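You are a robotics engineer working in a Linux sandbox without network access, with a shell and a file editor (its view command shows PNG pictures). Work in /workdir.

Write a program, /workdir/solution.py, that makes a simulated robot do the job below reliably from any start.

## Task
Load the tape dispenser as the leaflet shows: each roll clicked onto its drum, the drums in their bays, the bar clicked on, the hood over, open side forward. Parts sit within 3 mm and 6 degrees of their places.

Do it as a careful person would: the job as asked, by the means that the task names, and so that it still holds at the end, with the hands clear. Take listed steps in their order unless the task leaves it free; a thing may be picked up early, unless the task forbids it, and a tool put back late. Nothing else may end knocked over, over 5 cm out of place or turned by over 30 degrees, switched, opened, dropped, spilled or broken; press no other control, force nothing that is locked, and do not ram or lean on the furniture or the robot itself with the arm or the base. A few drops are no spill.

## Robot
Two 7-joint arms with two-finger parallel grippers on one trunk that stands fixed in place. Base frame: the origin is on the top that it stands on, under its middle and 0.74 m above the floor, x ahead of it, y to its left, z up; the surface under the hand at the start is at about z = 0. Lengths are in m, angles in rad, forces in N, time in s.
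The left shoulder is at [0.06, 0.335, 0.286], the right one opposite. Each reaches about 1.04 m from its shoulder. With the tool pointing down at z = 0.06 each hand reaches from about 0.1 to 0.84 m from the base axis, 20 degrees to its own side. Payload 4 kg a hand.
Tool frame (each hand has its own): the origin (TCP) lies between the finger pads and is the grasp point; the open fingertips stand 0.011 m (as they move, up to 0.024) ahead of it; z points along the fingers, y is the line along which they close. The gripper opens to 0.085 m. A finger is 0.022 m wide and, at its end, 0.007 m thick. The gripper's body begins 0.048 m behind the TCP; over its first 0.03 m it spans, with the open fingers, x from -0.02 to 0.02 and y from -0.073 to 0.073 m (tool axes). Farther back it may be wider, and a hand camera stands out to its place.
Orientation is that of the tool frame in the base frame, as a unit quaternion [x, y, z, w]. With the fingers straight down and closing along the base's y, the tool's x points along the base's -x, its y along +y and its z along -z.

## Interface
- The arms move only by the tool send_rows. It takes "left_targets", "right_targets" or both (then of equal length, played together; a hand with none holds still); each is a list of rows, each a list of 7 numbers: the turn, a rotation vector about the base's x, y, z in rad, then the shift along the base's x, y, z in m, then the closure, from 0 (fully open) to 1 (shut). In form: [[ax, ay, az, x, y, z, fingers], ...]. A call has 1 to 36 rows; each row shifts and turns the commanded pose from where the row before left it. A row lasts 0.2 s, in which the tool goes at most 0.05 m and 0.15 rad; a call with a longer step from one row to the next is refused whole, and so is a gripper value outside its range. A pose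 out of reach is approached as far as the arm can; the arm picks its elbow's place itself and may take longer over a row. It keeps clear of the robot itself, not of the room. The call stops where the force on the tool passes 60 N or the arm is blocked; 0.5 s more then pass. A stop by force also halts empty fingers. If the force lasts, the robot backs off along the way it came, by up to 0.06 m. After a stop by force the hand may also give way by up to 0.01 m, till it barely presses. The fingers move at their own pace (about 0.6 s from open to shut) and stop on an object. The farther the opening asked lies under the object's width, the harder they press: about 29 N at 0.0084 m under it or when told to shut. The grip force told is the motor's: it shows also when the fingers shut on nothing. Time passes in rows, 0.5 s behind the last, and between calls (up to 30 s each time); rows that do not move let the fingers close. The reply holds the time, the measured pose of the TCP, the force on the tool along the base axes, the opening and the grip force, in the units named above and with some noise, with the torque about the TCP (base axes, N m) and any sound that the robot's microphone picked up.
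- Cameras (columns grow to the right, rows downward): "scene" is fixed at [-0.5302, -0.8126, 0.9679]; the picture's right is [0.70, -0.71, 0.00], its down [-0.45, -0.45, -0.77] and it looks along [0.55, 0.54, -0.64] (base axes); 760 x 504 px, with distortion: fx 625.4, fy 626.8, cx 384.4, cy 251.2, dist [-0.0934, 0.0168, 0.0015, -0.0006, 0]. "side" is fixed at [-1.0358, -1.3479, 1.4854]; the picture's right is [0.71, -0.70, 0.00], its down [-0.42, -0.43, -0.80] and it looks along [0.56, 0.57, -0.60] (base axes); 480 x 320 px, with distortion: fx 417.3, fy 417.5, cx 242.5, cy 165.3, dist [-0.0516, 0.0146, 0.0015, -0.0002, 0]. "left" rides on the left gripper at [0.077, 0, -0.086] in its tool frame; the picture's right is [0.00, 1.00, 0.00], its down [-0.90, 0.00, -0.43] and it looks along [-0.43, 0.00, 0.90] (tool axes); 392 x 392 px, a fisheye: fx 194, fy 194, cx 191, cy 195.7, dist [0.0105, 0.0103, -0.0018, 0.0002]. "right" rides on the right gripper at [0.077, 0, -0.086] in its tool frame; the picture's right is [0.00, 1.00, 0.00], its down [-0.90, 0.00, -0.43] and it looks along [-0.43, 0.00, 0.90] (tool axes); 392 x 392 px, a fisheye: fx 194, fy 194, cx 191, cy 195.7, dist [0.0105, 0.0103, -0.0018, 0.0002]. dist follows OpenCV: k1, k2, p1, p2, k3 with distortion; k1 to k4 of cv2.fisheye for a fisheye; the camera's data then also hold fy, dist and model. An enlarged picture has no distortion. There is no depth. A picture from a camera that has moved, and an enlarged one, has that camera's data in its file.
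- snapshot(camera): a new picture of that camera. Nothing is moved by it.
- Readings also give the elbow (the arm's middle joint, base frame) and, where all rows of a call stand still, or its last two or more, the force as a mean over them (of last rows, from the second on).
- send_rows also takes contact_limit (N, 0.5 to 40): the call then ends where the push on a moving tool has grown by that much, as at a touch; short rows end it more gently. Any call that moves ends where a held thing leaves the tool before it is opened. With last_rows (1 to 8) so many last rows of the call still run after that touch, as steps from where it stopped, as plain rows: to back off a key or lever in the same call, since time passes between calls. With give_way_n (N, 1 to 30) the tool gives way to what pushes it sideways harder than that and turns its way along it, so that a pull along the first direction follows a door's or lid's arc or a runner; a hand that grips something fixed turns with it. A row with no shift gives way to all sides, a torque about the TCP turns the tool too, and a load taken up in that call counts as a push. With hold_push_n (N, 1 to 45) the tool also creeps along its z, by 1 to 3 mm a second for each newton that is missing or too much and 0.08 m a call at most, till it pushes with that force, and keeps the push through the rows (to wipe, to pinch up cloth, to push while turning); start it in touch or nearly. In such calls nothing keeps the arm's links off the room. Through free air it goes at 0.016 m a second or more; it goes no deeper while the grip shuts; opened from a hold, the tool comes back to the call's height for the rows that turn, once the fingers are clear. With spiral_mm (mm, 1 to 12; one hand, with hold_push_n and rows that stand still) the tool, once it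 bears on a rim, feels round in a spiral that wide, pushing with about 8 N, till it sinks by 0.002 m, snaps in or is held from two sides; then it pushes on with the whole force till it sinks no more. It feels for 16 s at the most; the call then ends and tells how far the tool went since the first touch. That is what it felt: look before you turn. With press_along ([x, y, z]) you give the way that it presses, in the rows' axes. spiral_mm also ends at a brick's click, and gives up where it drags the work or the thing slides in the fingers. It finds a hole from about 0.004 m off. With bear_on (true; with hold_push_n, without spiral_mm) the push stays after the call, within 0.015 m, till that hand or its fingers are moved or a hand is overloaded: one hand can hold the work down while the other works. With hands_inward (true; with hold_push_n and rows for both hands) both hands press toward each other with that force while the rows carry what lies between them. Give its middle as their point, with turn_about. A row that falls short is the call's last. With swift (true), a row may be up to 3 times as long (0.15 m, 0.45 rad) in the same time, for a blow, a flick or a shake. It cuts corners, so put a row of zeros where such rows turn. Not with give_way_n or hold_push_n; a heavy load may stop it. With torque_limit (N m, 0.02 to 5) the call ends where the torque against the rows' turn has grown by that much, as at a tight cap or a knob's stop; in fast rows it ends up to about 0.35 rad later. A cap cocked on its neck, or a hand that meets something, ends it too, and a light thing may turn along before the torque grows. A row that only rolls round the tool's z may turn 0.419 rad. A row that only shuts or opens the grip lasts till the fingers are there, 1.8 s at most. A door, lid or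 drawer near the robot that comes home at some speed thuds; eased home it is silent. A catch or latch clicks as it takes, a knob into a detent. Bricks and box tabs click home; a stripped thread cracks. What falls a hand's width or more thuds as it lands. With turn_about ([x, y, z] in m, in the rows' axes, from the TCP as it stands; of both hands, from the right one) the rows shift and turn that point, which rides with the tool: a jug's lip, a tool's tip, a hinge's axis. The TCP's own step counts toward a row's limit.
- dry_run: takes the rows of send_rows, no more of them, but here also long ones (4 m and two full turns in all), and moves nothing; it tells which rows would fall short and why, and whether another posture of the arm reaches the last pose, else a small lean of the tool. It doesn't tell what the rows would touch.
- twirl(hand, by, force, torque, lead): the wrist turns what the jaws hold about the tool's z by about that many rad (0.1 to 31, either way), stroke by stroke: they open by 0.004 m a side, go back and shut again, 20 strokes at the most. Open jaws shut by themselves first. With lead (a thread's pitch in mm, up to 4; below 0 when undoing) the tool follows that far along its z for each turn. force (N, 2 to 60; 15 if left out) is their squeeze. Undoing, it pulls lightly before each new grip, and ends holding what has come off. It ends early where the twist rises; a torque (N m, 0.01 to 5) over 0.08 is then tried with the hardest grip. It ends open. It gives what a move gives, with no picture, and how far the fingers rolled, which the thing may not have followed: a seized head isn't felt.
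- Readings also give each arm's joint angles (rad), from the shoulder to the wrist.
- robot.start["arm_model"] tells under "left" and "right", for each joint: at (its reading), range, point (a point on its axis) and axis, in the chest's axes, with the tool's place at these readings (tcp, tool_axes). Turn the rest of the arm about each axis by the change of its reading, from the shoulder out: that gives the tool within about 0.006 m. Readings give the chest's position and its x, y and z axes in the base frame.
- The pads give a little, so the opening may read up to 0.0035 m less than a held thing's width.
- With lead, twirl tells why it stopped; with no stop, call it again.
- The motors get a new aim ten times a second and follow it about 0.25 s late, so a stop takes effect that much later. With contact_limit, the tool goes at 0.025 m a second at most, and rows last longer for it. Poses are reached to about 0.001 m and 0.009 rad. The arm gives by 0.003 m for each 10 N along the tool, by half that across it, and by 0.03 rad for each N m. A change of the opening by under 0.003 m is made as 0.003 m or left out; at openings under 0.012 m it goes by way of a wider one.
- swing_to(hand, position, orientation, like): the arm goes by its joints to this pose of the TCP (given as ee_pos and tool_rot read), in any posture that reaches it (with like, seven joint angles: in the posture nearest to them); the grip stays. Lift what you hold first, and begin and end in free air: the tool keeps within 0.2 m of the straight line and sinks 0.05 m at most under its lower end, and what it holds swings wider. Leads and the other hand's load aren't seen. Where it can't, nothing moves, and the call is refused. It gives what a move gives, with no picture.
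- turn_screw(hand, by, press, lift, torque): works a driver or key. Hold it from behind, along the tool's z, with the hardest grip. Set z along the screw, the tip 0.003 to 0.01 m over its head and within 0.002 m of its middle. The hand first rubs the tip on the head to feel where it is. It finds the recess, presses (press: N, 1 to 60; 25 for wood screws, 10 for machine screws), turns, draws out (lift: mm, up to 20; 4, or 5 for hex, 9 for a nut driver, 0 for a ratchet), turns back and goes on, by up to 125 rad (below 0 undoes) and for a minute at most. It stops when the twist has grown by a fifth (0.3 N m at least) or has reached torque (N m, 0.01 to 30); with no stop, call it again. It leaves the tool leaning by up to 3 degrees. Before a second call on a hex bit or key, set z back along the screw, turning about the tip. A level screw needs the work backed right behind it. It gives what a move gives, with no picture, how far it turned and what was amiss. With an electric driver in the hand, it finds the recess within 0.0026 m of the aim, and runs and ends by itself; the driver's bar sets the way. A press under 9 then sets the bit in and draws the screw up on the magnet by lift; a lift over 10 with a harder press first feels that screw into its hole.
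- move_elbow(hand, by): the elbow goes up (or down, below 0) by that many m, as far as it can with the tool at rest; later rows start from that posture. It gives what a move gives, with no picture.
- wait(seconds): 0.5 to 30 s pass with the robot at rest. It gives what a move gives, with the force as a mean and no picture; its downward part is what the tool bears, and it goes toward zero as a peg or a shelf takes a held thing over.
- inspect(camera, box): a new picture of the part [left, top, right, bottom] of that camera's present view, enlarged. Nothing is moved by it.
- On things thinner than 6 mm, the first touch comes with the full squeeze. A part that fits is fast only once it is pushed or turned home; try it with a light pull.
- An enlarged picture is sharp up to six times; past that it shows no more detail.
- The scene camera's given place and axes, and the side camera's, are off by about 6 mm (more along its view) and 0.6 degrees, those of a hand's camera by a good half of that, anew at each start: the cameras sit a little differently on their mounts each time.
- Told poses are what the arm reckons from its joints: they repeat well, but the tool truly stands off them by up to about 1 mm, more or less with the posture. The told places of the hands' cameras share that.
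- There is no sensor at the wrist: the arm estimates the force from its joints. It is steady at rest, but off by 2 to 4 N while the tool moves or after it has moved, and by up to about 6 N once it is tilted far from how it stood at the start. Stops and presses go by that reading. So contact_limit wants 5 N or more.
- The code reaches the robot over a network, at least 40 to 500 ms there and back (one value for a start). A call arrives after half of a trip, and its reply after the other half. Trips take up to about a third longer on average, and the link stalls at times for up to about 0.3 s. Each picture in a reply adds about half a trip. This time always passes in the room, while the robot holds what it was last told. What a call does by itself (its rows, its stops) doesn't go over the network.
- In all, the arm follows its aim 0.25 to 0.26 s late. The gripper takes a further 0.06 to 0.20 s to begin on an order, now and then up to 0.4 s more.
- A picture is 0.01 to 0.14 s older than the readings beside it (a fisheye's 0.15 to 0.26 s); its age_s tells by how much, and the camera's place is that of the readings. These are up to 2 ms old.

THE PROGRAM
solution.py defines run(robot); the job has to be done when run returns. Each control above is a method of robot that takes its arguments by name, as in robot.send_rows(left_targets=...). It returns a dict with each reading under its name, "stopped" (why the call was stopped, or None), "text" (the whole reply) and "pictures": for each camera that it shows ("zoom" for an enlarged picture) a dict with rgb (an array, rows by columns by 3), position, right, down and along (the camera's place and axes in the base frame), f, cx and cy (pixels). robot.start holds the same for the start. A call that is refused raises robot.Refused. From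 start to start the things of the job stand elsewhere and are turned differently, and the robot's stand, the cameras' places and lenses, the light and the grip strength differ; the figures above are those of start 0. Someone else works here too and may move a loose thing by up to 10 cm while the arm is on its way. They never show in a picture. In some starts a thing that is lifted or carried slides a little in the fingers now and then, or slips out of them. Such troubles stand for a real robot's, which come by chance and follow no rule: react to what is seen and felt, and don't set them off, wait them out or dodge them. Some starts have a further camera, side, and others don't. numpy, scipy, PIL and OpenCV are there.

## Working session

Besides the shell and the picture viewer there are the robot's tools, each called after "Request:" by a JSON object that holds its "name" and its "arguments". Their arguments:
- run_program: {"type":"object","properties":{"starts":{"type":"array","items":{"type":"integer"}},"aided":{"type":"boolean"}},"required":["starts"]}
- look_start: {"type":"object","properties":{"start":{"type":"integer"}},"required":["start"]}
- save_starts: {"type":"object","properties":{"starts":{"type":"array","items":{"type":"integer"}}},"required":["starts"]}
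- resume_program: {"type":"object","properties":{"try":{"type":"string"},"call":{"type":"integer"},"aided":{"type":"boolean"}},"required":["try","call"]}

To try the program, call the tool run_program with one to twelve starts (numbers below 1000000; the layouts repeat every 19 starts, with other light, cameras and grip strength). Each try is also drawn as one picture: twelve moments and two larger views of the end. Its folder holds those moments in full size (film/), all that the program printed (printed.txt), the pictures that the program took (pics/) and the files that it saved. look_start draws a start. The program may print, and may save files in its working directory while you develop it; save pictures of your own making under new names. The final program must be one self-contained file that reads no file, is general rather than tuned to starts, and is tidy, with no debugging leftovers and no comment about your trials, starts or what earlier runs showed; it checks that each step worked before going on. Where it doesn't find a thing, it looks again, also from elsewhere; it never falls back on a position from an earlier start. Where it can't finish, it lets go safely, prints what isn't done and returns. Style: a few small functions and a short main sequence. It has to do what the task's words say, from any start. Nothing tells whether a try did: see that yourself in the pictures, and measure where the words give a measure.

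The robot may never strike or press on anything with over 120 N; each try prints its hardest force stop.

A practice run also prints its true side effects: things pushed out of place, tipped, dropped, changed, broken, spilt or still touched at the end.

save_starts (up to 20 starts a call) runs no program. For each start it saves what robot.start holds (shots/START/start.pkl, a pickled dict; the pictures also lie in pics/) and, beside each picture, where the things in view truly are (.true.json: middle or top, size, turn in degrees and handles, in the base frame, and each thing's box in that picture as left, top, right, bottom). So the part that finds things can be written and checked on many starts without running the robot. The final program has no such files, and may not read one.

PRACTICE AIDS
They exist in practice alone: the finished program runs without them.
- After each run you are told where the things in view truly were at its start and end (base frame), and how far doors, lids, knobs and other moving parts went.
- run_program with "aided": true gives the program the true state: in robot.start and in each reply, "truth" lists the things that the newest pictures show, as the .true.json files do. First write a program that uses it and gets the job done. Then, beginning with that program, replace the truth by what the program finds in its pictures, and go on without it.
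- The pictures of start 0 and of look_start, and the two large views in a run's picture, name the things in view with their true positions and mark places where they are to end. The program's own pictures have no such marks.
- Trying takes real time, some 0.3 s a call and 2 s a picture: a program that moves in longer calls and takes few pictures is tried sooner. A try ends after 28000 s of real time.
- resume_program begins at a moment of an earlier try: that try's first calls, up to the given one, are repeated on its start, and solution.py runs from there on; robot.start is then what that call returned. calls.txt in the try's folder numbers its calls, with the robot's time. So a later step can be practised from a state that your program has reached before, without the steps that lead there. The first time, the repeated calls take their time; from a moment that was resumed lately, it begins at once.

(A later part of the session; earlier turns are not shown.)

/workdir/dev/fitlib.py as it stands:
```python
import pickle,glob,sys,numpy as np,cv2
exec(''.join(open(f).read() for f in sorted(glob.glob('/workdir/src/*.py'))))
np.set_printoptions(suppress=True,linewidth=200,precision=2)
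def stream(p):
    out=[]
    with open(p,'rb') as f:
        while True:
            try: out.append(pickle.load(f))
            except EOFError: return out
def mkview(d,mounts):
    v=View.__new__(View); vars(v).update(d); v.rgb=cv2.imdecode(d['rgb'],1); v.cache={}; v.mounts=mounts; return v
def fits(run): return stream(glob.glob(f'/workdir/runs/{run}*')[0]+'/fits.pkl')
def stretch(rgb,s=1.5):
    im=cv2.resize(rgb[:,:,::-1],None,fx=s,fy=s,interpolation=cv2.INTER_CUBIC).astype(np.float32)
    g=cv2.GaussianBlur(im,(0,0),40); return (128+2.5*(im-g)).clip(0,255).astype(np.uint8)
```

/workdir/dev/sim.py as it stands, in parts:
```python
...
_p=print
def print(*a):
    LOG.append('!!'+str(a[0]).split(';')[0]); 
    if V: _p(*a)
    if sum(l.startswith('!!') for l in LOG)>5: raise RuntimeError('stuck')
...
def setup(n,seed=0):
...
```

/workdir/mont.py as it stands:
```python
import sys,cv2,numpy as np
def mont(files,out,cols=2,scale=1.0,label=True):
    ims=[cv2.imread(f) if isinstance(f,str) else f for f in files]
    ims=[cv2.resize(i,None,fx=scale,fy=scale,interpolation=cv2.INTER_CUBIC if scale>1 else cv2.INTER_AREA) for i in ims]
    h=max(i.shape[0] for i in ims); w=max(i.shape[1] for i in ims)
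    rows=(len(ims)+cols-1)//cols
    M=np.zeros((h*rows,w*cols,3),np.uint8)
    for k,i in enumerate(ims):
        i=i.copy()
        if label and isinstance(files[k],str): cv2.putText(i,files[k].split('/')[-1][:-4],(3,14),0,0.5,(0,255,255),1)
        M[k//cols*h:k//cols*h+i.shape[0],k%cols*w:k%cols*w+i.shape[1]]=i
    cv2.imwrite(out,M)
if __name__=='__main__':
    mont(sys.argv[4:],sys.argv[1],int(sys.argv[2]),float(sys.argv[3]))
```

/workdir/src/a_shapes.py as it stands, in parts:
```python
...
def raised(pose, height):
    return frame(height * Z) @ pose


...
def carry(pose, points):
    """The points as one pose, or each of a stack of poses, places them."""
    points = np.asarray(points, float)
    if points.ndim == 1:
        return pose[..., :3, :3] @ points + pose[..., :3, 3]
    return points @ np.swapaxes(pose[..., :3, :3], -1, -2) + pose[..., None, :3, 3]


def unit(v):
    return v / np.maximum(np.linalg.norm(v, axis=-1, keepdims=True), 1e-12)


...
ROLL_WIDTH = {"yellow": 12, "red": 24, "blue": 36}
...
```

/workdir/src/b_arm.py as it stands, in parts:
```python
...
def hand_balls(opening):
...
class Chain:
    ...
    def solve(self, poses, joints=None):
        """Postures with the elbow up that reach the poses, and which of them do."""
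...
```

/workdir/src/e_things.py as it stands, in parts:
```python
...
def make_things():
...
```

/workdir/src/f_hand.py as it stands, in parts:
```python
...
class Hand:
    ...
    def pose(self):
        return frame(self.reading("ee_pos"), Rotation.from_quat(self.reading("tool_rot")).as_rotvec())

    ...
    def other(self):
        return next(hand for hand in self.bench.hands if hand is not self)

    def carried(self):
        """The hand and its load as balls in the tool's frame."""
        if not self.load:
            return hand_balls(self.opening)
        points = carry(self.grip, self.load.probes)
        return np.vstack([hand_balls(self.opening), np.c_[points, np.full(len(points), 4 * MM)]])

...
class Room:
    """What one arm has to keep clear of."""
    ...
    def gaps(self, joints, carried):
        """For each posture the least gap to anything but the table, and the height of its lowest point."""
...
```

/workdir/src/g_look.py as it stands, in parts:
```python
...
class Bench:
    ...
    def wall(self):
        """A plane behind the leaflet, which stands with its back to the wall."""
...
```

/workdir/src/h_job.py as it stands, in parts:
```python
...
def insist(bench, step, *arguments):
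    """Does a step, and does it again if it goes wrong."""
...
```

```bash
cd /workdir; cat > dev/q1.py <<'E'
import sys; sys.argv=['x']
__name__='q'
exec(open('/workdir/dev/sim.py').read())
b=setup(15); t=b.things['bar']; _p(t.pose[:3,3],b.things['hood'].pose[:3,3],b.wall())
tools=t.pose@np.array([g.tool for g in t.grasps])
for h in b.hands:
  for k,g in enumerate(t.grasps):
    if tools[k,2,2]<-.3 and abs(tools[k,2,1])<.2:
        out=[]
        j,f=h.chain.solve(tools[k:k+1])
        if not f[0]: continue
        for dz in (0,.05,.13):
            j,f=h.chain.solve(raised(tools[k],dz)[None],j); r=Room(h,[t],False); g1=r.gaps(j,hand_balls(g.opening))[0][0]
            r.wall=np.array([0,0,1,1.]); g2=r.gaps(j,hand_balls(g.opening))[0][0]; r.things=cKDTree([-Z]); g3=r.gaps(j,hand_balls(g.opening))[0][0]
            out.append(f'{int(f[0])} {g1*1000:.0f}/{g2*1000:.0f}/{g3*1000:.0f}')
        _p(h.side,tools[k,:3,3],tools[k,:3,2],out,j[0])
E
python3 dev/q1.py | head -40; python3 mont.py view/m.png 2 0.8 shots/15/pics/*scene.png shots/12/pics/*scene.png
```

```text
[ 0.02 -0.16  0.01] [ 0.11 -0.07  0.  ] [-0.71  0.71 -0.    0.45]
left [ 0.03 -0.17  0.03] [-0.54  0.45 -0.71] ['1 -19/-19/-6', '1 -12/-12/-6', '1 -6/-6/-6'] [ 1.36  1.05 -0.    0.91 -0.46  1.82 -0.62]
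left [ 0.02 -0.16  0.03] [ 0.54 -0.45 -0.71] ['1 -46/-46/-46', '1 -39/-39/-39', '1 -38/-38/-38'] [ 2.12  0.58 -0.    1.97  1.16  0.87  0.81]
left [ 0.03 -0.17  0.03] [-0.38  0.32 -0.87] ['1 -14/-14/-12', '1 -12/-12/-6', '1 -3/-3/-3'] [ 1.42  0.86  0.    1.15 -0.34  1.54 -0.65]
left [ 0.02 -0.16  0.03] [ 0.38 -0.32 -0.87] ['1 -76/-76/-76', '1 -73/-73/-73', '1 -70/-70/-70'] [ 1.95  0.51 -0.    1.87  0.77  0.75  1.31]
left [ 0.03 -0.17  0.03] [-0.2   0.17 -0.97] ['1 -15/-15/2', '1 -12/-12/5', '1 7/7/7'] [ 1.52  0.7   0.    1.37 -0.2   1.26 -0.74]
left [ 0.02 -0.16  0.03] [ 0.2  -0.17 -0.97] ['1 -20/-20/-20', '1 -13/-13/-13', '1 -4/-4/-4'] [ 1.79  0.51 -0.    1.73  0.33  0.81  1.83]
left [ 0.02 -0.16  0.03] [ 0.  0. -1.] ['1 -16/-16/29', '1 -12/-12/31', '1 25/25/31'] [ 1.64  0.58 -0.    1.56 -0.    1.   -0.94]
left [ 0.02 -0.16  0.03] [ 0.  0. -1.] ['1 -16/-16/42', '1 -12/-12/46', '1 25/25/55'] [ 1.64  0.58 -0.    1.56 -0.    1.    2.2 ]
left [ 0.02 -0.16  0.03] [ 0.2  -0.17 -0.97] ['1 -20/-20/-20', '1 -13/-13/-13', '1 -4/-4/-4'] [ 1.79  0.51 -0.    1.73  0.33  0.81 -1.31]
left [ 0.03 -0.17  0.03] [-0.2   0.17 -0.97] ['1 -15/-15/2', '1 -12/-12/18', '1 26/26/31'] [ 1.52  0.7   0.    1.37 -0.2   1.26  2.4 ]
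left [ 0.02 -0.16  0.03] [ 0.38 -0.32 -0.87] ['1 -76/-76/-76', '1 -73/-73/-73', '1 -70/-70/-70'] [ 1.96  0.51 -0.    1.87  0.77  0.75 -1.83]
left [ 0.03 -0.17  0.03] [-0.38  0.32 -0.87] ['1 -14/-14/-12', '1 -12/-12/-6', '1 2/2/2'] [ 1.42  0.86  0.    1.15 -0.34  1.54  2.5 ]
left [ 0.02 -0.16  0.03] [ 0.54 -0.45 -0.71] ['1 -46/-46/-46', '1 -39/-39/-39', '1 -38/-38/-38'] [ 2.12  0.58 -0.    1.97  1.16  0.87 -2.33]
left [ 0.03 -0.17  0.03] [-0.54  0.45 -0.71] ['1 -19/-19/-6', '1 -12/-12/-6', '1 -6/-6/-6'] [ 1.36  1.05 -0.    0.91 -0.46  1.82  2.52]
left [ 0.06 -0.2   0.03] [-0.54  0.45 -0.71] ['1 -15/-15/-15', '1 -16/-16/-16', '1 -15/-15/-15'] [ 1.32  1.15 -0.    0.68 -0.46  1.95 -0.65]
left [ 0.05 -0.18  0.03] [ 0.54 -0.45 -0.71] ['1 -70/-70/-70', '1 -67/-67/-67', '1 -71/-71/-71'] [ 2.02  0.59 -0.    1.94  1.21  0.82  0.85]
left [ 0.06 -0.19  0.03] [-0.38  0.32 -0.87] ['1 -12/-12/-6', '1 -12/-12/-6', '1 -5/-5/-5'] [ 1.38  0.94 -0.    0.99 -0.32  1.64 -0.64]
left [ 0.05 -0.19  0.03] [ 0.38 -0.32 -0.87] ['1 -49/-49/-49', '1 -47/-47/-47', '1 -40/-40/-40'] [ 1.87  0.53 -0.    1.82  0.77  0.73  1.4 ]
left [ 0.06 -0.19  0.03] [-0.2   0.17 -0.97] ['1 -21/-21/-11', '1 -12/-12/-4', '1 -3/-3/-3'] [ 1.47  0.76  0.    1.24 -0.19  1.33 -0.71]
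left [ 0.05 -0.19  0.03] [ 0.2  -0.17 -0.97] ['1 -15/-15/11', '1 -12/-12/16', '1 25/25/25'] [ 1.72  0.55 -0.    1.66  0.31  0.82  1.92]
left [ 0.05 -0.19  0.03] [ 0.  0. -1.] ['1 -16/-16/5', '1 -12/-12/6', '1 6/6/6'] [ 1.58  0.63 -0.    1.47 -0.    1.04 -0.88]
left [ 0.05 -0.19  0.03] [ 0.  0. -1.] ['1 -16/-16/29', '1 -12/-12/31', '1 25/25/32'] [ 1.58  0.63 -0.    1.47 -0.    1.04  2.26]
left [ 0.05 -0.19  0.03] [ 0.2  -0.17 -0.97] ['1 -15/-15/11', '1 -12/-12/15', '1 25/25/25'] [ 1.72  0.55 -0.    1.66  0.31  0.82 -1.22]
left [ 0.06 -0.19  0.03] [-0.2   0.17 -0.97] ['1 -21/-21/-11', '1 -12/-12/0', '1 10/10/10'] [ 1.47  0.76  0.    1.24 -0.19  1.33  2.43]
left [ 0.05 -0.19  0.03] [ 0.38 -0.32 -0.87] ['1 -49/-49/-49', '1 -47/-47/-47', '1 -40/-40/-40'] [ 1.87  0.53 -0.    1.82  0.77  0.73 -1.75]
left [ 0.06 -0.19  0.03] [-0.38  0.32 -0.87] ['1 -12/-12/-6', '1 -12/-12/-6', '1 -5/-5/-5'] [ 1.38  0.94 -0.    0.99 -0.32  1.64  2.5 ]
left [ 0.05 -0.18  0.03] [ 0.54 -0.45 -0.71] ['1 -70/-70/-70', '1 -67/-67/-67', '1 -71/-71/-71'] [ 2.02  0.59 -0.    1.94  1.21  0.82 -2.29]
left [ 0.06 -0.2   0.03] [-0.54  0.45 -0.71] ['1 -15/-15/-15', '1 -16/-16/-16', '1 -15/-15/-15'] [ 1.32  1.15 -0.    0.68 -0.46  1.95  2.49]
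left [-0.   -0.14  0.03] [-0.54  0.45 -0.71] ['1 -15/-15/-5', '1 -12/-12/-6', '1 -5/-5/-5'] [ 1.4   0.97 -0.    1.09 -0.48  1.72 -0.61]
left [-0.02 -0.13  0.03] [ 0.54 -0.45 -0.71] ['1 -40/-40/-40', '1 -16/-16/-16', '1 -8/-8/-8'] [ 2.21  0.58 -0.    1.98  1.1   0.91  0.77]
left [-0.   -0.14  0.03] [-0.38  0.32 -0.87] ['1 -15/-15/-12', '1 -11/-11/-5', '1 10/10/10'] [ 1.47  0.79  0.    1.29 -0.36  1.46 -0.66]
left [-0.01 -0.13  0.03] [ 0.38 -0.32 -0.87] ['1 -57/-57/-57', '1 -58/-58/-58', '1 -63/-63/-63'] [ 2.05  0.49 -0.    1.9   0.76  0.79  1.23]
left [-0.01 -0.14  0.03] [-0.2   0.17 -0.97] ['1 -16/-16/26', '1 -11/-11/30', '1 26/26/32'] [ 1.58  0.65  0.    1.47 -0.22  1.2  -0.78]
left [-0.01 -0.14  0.03] [ 0.2  -0.17 -0.97] ['1 -49/-49/-49', '1 -44/-44/-44', '1 -36/-36/-36'] [ 1.87  0.48 -0.    1.79  0.34  0.8   1.74]
left [-0.01 -0.14  0.03] [ 0.  0. -1.] ['1 -16/-16/15', '1 -11/-11/19', '1 25/25/28'] [ 1.71  0.54 -0.    1.64 -0.    0.96 -1.01]
left [-0.01 -0.14  0.03] [ 0.  0. -1.] ['1 -16/-16/15', '1 -11/-11/19', '1 25/25/28'] [ 1.71  0.54 -0.    1.64 -0.    0.96  2.13]
left [-0.01 -0.14  0.03] [ 0.2  -0.17 -0.97] ['1 -49/-49/-49', '1 -44/-44/-44', '1 -36/-36/-36'] [ 1.87  0.48 -0.    1.79  0.34  0.8  -1.41]
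left [-0.01 -0.14  0.03] [-0.2   0.17 -0.97] ['1 -16/-16/26', '1 -11/-11/41', '1 26/26/53'] [ 1.58  0.65  0.    1.47 -0.22  1.2   2.36]
left [-0.01 -0.13  0.03] [ 0.38 -0.32 -0.87] ['1 -57/-57/-57', '1 -58/-58/-58', '1 -63/-63/-63'] [ 2.05  0.49 -0.    1.9   0.76  0.79 -1.92]
```

View /workdir/view/m.png

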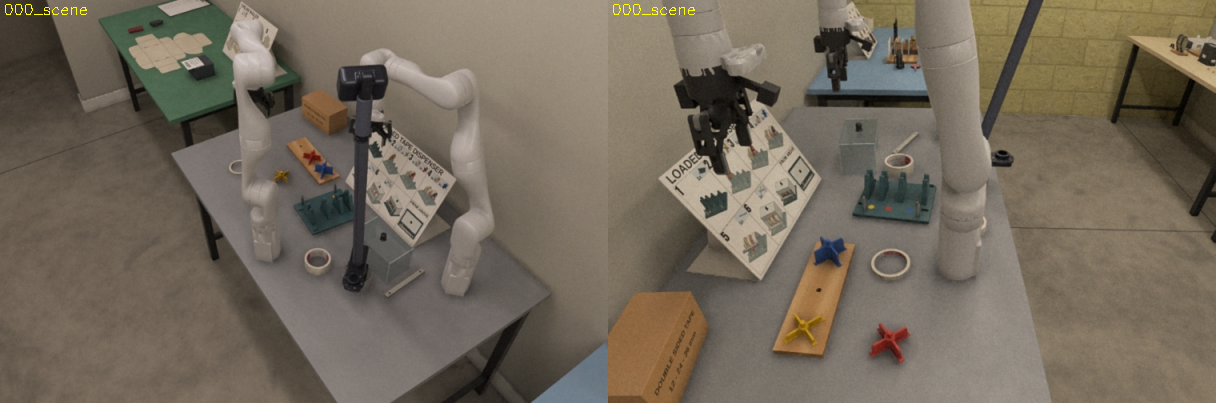

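```bash
cd /workdir; cat > dev/q2.py <<'E'
import sys; n=int(sys.argv[1]); sys.argv=['x']
__name__='q'
exec(open('/workdir/dev/sim.py').read())
_r=Room.route
def r2(self,goal):
    t0=time.time(); out=_r(self,goal)
    if out is None:
        h=self.hand; c=h.carried(); gap,low=self.gaps(np.array([h.joints,goal]),c)
        again=[_r(self,goal) is not None for _ in range(2)]
        line=np.linspace(h.joints,goal,12); g,l=self.gaps(line,c)
        _p(h.side,h.joints,goal,'gap',gap*1000,'low',low*1000,again,f'{time.time()-t0:.0f}s','\n  ',(g*1000).round(),(l*1000).round(),'other',h.other.joints,flush=True)
    return out
Room.route=r2
LOG=[]; b=setup(n)
try:
    for c in ROLL_WIDTH: insist(b,fill_bay,c)
except Exception as e: _p(e)
E
export OMP_NUM_THREADS=1; (for n in 5 11 12; do timeout 170 python3 dev/q2.py $n; done > /tmp/a.txt &); for n in 14 16 18; do timeout 170 python3 dev/q2.py $n; done; sleep 5; cat /tmp/a.txt
```

```text
left [ 2.1  -0.35  0.    1.65  0.    1.84  0.47] [-0.77  0.81  0.    2.02 -0.62  1.64  1.39] gap [60. 60.] low [309.75 162.22] [False, False] 38s 
   [ 60.  57.  47.  -3. -77. -73. -66. -40. -37.   5.  36.  60.] [310. 313. 315. 315. 315. 290. 267. 246. 227. 206. 184. 162.] other [ 1.14  0.47 -0.    1.49 -0.05  1.02  0.28]
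left [ 2.1  -0.35  0.    1.65  0.    1.84  0.96] [-0.61  0.9   0.    1.72 -0.79  1.77 -1.94] gap [60. 60.] low [309.63 162.22] [True, False] 34s 
   [ 60.  60.  36.  58. -27. -89. -94. -84. -51. -15.   7.  60.] [310. 313. 315. 315. 315. 313. 308. 282. 256. 230. 196. 162.] other [ 0.95  0.59 -0.    1.27 -0.08  1.12  0.48]
right [-0.08  0.81 -0.    2.08 -1.28  1.46  1.32] [1.44 1.11 0.   0.34 0.43 1.61 1.77] gap [60.   -9.23] low [163.57 130.97] [False, False] 0s 
   [ 60.  42.  26.   6.   3.  -8.  10.  28.  19.  -3. -11.  -9.] [164. 151. 128.  93.  61.  34.  18.  11.  19.  42.  80. 131.] other [-0.3  -0.1   0.    1.65  0.    1.59 -2.41]
right [-0.08  0.81 -0.    2.08 -1.28  1.46  1.32] [1.44 1.11 0.   0.34 0.43 1.61 1.77] gap [60.   -9.23] low [163.57 130.97] [False, False] 0s 
   [ 60.  42.  26.   6.   3.  -8.  10.  28.  19.  -3. -11.  -9.] [164. 151. 128.  93.  61.  34.  18.  11.  19.  42.  80. 131.] other [-0.3  -0.1   0.    1.65  0.    1.59 -2.41]
right [-0.08  0.81 -0.    2.08 -1.28  1.46  1.32] [1.44 1.11 0.   0.34 0.43 1.61 1.77] gap [60.   -9.23] low [163.57 130.97] [False, False] 0s 
   [ 60.  42.  26.   6.   3.  -8.  10.  28.  19.  -3. -11.  -9.] [164. 151. 128.  93.  61.  34.  18.  11.  19.  42.  80. 131.] other [-0.3  -0.1   0.    1.65  0.    1.59 -2.41]
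right [-0.08  0.81 -0.    2.08 -1.28  1.46  1.32] [1.44 1.11 0.   0.34 0.43 1.61 1.77] gap [60.   -9.23] low [163.57 130.97] [False, False] 0s 
   [ 60.  42.  26.   6.   3.  -8.  10.  28.  19.  -3. -11.  -9.] [164. 151. 128.  93.  61.  34.  18.  11.  19.  42.  80. 131.] other [-0.3  -0.1   0.    1.65  0.    1.59 -2.41]
right [-0.08  0.81 -0.    2.08 -1.28  1.46  1.32] [1.44 1.11 0.   0.34 0.43 1.61 1.77] gap [60.   -9.23] low [163.57 130.97] [False, False] 0s 
   [ 60.  42.  26.   6.   3.  -8.  10.  28.  19.  -3. -11.  -9.] [164. 151. 128.  93.  61.  34.  18.  11.  19.  42.  80. 131.] other [-0.3  -0.1   0.    1.65  0.    1.59 -2.41]
right [-0.08  0.81 -0.    2.08 -1.28  1.46  1.32] [1.44 1.11 0.   0.34 0.43 1.61 1.77] gap [60.   -9.23] low [163.57 130.97] [False, False] 0s 
   [ 60.  42.  26.   6.   3.  -8.  10.  28.  19.  -3. -11.  -9.] [164. 151. 128.  93.  61.  34.  18.  11.  19.  42.  80. 131.] other [-0.3  -0.1   0.    1.65  0.    1.59 -2.41]
stuck
```

```bash
cd /workdir; grep -l "offsets 24 mm roll 2.6" runs/022*/log.txt; grep -h "offsets .* roll" runs/022_start*/log.txt | awk '$(NF-2)<10' | cut -c11- | tr '\n' ';'; f=$(grep -l "offsets 24 mm roll 2.6" runs/022*/log.txt); n=$(grep -n "offsets 24 mm roll 2.6" $f | cut -d: -f1); echo; sed -n "$((n-24)),$((n+12))p" $f | grep -v "drum l1\|drum r1" | cut -c1-165
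```

```text
runs/022_start1/log.txt
runs/022_start2/log.txt
offsets 12 mm roll 0.4 -3.1 0.3;offsets 24 mm roll 2.6 -2.4 14.7;offsets 24 mm roll 2.9 -3.8 14.4;offsets 24 mm roll 1.6 -15.4 0.6;offsets 36 mm roll 1.1 -27.4 0.0;offsets 12 mm roll 0.5 -2.3 0.5;offsets 24 mm roll 0.9 -15.0 0.3;offsets 36 mm roll 0.5 -27.4 0.3;offsets 12 mm roll 0.8 -0.7 0.3;offsets 24 mm roll 1.3 -14.6 0.5;offsets 36 mm roll 2.2 -27.3 0.2;offsets 12 mm roll 0.9 -2.0 0.1;offsets 24 mm roll 2.0 -14.3 0.1;offsets 36 mm roll 1.9 -25.5 0.4;offsets 12 mm roll 0.1 -2.1 0.1;offsets 24 mm roll 2.2 -14.0 0.2;offsets 36 mm roll 1.9 -27.0 0.0;bash: runs/022_start1: value too great for base (error token is "022_start1")
```

```bash
cd /workdir; f=runs/022_start1/log.txt; n=$(grep -n "offsets 24 mm roll 2.6" $f | cut -d: -f1); sed -n "$((n-22)),$((n+8))p" $f | cut -c1-160; grep -h -B3 "snap" runs/022_start[1-5]/log.txt | grep -- "-> sink" | cut -c11-50 | tr '\n' ';'
```

```text
  496.8 pick 24 mm roll
  500.7 travel right [ 1.24  0.42 -0.    1.86 -0.    0.86 -0.19] [0.19 0.06 0.16] 0deg
  509.3   fit#75 24 mm roll r1 share 0.96 d [-0.88  0.23  0.27] 0.7deg err [-0.09 -1.09  0.61] tilt 0.6/0 yaw -0.4/23.0 0.1s
  512.2   fit#76 24 mm roll r1 share 0.94 d [-0.15  0.11  0.67] 0.2deg err [-0.24 -0.99  1.28] tilt 0.7/0 yaw -0.5/23.0 0.1s
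  514.9   hold off [ 1.13 -0.34  0.37] [ 1.22  0.68 -0.03  1.97  0.04  0.5  -0.24]
  518.9   width right 8.4/3.0 -> 13.2/0.0
  521.6   width right 8.8/0.9 -> 12.8/0.2
  526.9 put 24 mm roll right
  526.9 travel right [ 0.9   0.59 -0.    1.53  0.    1.03 -0.67] [0.37 0.06 0.16] 1deg
  530.1 locate_load 8.4 2.2
  530.1   fit#77 24 mm roll r1 share 0.82 d [ 0.09 -1.62 -1.79] 1.0deg err [-1.72 -1.13 -0.43] tilt 1.5/1 yaw -46.3/-23.0 0.1s
  530.1   fit#78 red drum r1 share 0.80 d [0.21 0.23 0.32] 0.1deg err [ 0.2  -1.15  2.73] tilt 0.5/0 yaw 58.6/14.0 0.1s
  533.3 sink off [-0.36 -0.15 82.07] [ 0.15  0.05 -0.03]
  540.8  -> sink True off [0.24 0.05 0.37] [ 0.15  0.05 -0.03] F [2.1, 0.0, 0.4]
  540.8 locate_load 8.4 2.6
  540.8   fit#79 24 mm roll r1 share 0.81 d [ 0.03 -0.2  -0.04] 0.2deg err [-1.43 -2.2   0.18] tilt 0.3/0 yaw -46.3/-23.0 0.1s
  540.8   fit#80 red drum r1 share 0.78 d [ 0.12 -0.1  -0.57] 0.1deg err [ 0.31 -1.25  2.16] tilt 0.4/0 yaw 58.7/14.0 0.1s
  540.8 sink off [ 0.14  0.04 17.06] [-0.04 -0.06 -0.01]
  543.6  -> sink True off [0.94 0.44 0.26] [-0.29  0.14  0.11] F [1.4, 0.1, 2.9]
  544.6   width right 9.2/4.9 -> 12.8/0.1
  547.9   fit#81 24 mm roll r1 share 0.50 d [3.07 0.73 1.68] 3.6deg err [-0.52 -0.51 -9.16] tilt 3.9/15 yaw -46.3/-25.0 0.1s
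  547.9   fit#82 24 mm roll r1 share 0.96 d [ 2.57  0.3  11.61] 14.7deg err [-1.02 -0.93  0.77] tilt 15.1/15 yaw -47.2/-25.0 0.1s
  547.9   offsets 24 mm roll 2.6 -2.4 14.7
  547.9 pick 24 mm roll
  551.1 travel right [ 0.89  0.55  0.    1.49 -0.01  1.09 -0.65] [0.37 0.06 0.19] 0deg
  553.8   fit#83 24 mm roll r1 share 0.92 d [ 0.46 -0.31  0.58] 0.2deg err [-0.57 -1.24  1.35] tilt 15.3/15 yaw -47.2/-25.0 0.1s
  556.1   fit#84 24 mm roll r1 share 0.87 d [-0.03  0.3  -0.27] 0.3deg err [-0.6  -0.94  1.08] tilt 15.3/15 yaw -47.5/-25.0 0.1s
  559.0   hold off [ 1.23 -0.73 -0.21] [ 0.87  0.74 -0.02  1.63 -0.    0.78 -0.65]
  562.5   width right 8.8/4.0 -> 13.7/0.1
  565.5   width right 8.4/17.0 -> 13.7/0.1
  568.4   width right 9.2/0.7 -> 13.2/0.1
> sink True off [-0.21 -0.31  1.77] [-0.;> sink True off [0.52 0.23 0.34] [0.04 0;> sink True off [ 0.62 -0.62  1.59] [-0.;> sink True off [0.19 0.66 2.04] [-0.1  ;> sink True off [-0.56  0.11  1.88] [-0.;> sink True off [-0.42  0.29  2.33] [-0.;> sink True off [ 0.46 -0.09  5.19] [-0.;> sink True off [-0.04  0.83  2.5 ] [-0.;> sink True off [-0.1   0.08  1.5 ] [ 0.;> sink True off [0.21 0.62 0.77] [-0.01 ;> sink True off [1.11 0.2  2.18] [0.02 0;> sink True off [0.21 0.15 1.44] [ 0.18 ;> sink True off [0.19 0.1  2.29] [-0.19 ;> sink True off [0.22 0.49 1.77] [-0.09 ;> sink True off [ 0.11 -0.63  1.  ] [0.1;> sink True off [ 0.48 -1.03  0.37] [-0.;> sink True off [-0.04  0.86  1.03] [-0.;> sink True off [0.23 0.45 0.39] [ 0.11 ;
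```

```bash
cd /workdir; cat > dev/errs.py <<'E'
exec(open('/workdir/dev/fitlib.py').read())
from collections import defaultdict
S=defaultdict(list); th=make_things()
for d in sorted(glob.glob(f'/workdir/runs/{sys.argv[1]}*')):
    for f in stream(d+'/fits.pkl'):
        t=f['truth']
        if not t or f['rival'] or f['share']<.5 or len(f['views'])>1: continue
        c=carry(f['pose'],th[f['name']].middle); e=(c-t['centre'])*1000
        if np.abs(e).max()>6: continue
        v=f['views'][0]; cam=v['told']@f['mounts'][v['camera']]; ray=unit(c-cam[:3,3])
        key=f['name']+(' held' if f['pivot'] is not None else '')
        S[key].append((e[2],e@ray,np.linalg.norm(e-ray*(e@ray)),f['share']))
for k in sorted(S): R=np.array(S[k]); print(f'{k:26}',len(R),R.mean(0),R.std(0))
E
python3 dev/errs.py 022_start[1-5]; grep -h -- "-> calibrate" runs/022_start*/log.txt | cut -c10-
```

```text
12 mm roll                 20 [ 0.81 -0.36  1.51  0.9 ] [0.75 0.94 0.45 0.04]
12 mm roll held            10 [-0.98  2.11  1.58  0.82] [0.24 0.6  0.59 0.04]
24 mm roll                 27 [ 0.89 -0.4   1.92  0.9 ] [0.76 0.99 0.81 0.09]
24 mm roll held            16 [-1.19  1.69  2.43  0.78] [1.81 1.2  1.38 0.08]
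36 mm roll                 22 [0.56 0.07 1.71 0.95] [0.59 0.66 0.71 0.02]
36 mm roll held            10 [0.13 0.76 1.88 0.84] [0.78 0.68 0.99 0.03]
bar                        18 [-0.34  0.83  1.45  0.91] [0.94 0.96 0.66 0.07]
bar held                   6 [0.14 0.35 1.2  0.87] [1.08 0.75 0.34 0.04]
blue drum                  31 [ 1.43 -1.19  1.4   0.8 ] [0.92 1.1  0.79 0.07]
blue drum held             6 [ 1.75 -1.15  1.78  0.82] [0.24 0.56 0.9  0.03]
board                      25 [ 0.6  -0.25  1.76  0.8 ] [0.5  0.75 1.12 0.11]
dispenser                  246 [ 0.6  -0.22  1.85  0.65] [1.49 1.33 1.16 0.05]
hood                       3 [-0.32  0.02  1.21  0.54] [0.03 0.03 0.01 0.  ]
hood held                  2 [-0.04  0.13  1.2   0.52] [0.49 0.25 0.16 0.01]
loaded blue drum           34 [ 0.72 -0.41  1.37  0.78] [0.71 0.54 0.69 0.07]
loaded blue drum held      81 [ 1.19 -0.2   2.04  0.62] [1.26 1.44 0.86 0.08]
loaded red drum            39 [0.6  0.07 1.35 0.76] [1.11 1.26 0.63 0.08]
loaded red drum held       26 [ 0.8  -0.18  1.69  0.62] [0.87 0.78 0.82 0.08]
loaded yellow drum         28 [ 0.75 -0.37  1.58  0.81] [1.06 0.79 0.71 0.07]
loaded yellow drum held    25 [ 0.49 -0.04  1.56  0.73] [1.31 1.51 0.64 0.05]
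red drum                   39 [ 1.78 -1.41  1.73  0.81] [0.61 0.77 0.81 0.08]
red drum held              10 [ 1.76 -0.96  2.21  0.75] [0.43 0.61 0.58 0.04]
yellow drum                28 [ 0.86 -0.37  1.61  0.77] [0.88 0.95 0.91 0.09]
yellow drum held           2 [1.14 0.31 2.94 0.78] [0.07 0.06 0.38 0.  ]
-> calibrate [ 0.47 -1.58  0.16] [ 0.25  0.29 -0.06]
-> calibrate [-3.02  0.11 -1.59] [-0.51  0.   -0.16]
-> calibrate [ 1.08  4.96 -1.25] [ 0.03  0.06 -0.01]
-> calibrate [ 0.82  3.6  -1.85] [-0.27 -0.43  0.13]
-> calibrate [ 1.15  6.79 -0.86] [ 0.36  0.28 -0.49]
-> calibrate [-0.42  1.22 -2.02] [-0.59 -0.17  0.05]
-> calibrate [2.73 3.04 6.8 ] [-0.13  0.    0.07]
-> calibrate [ 1.46  1.55 -3.75] [ 0.13 -0.19  0.29]
-> calibrate [2.11 0.11 2.16] [-0.19  0.1   0.18]
-> calibrate [-5.54  0.44 -0.67] [ 0.4  -0.37 -0.19]
-> calibrate [ 1.29  3.1  -3.25] [ 0.41  0.36 -0.1 ]
-> calibrate [-2.04  3.06 -0.2 ] [-0.04  0.18 -0.19]
```

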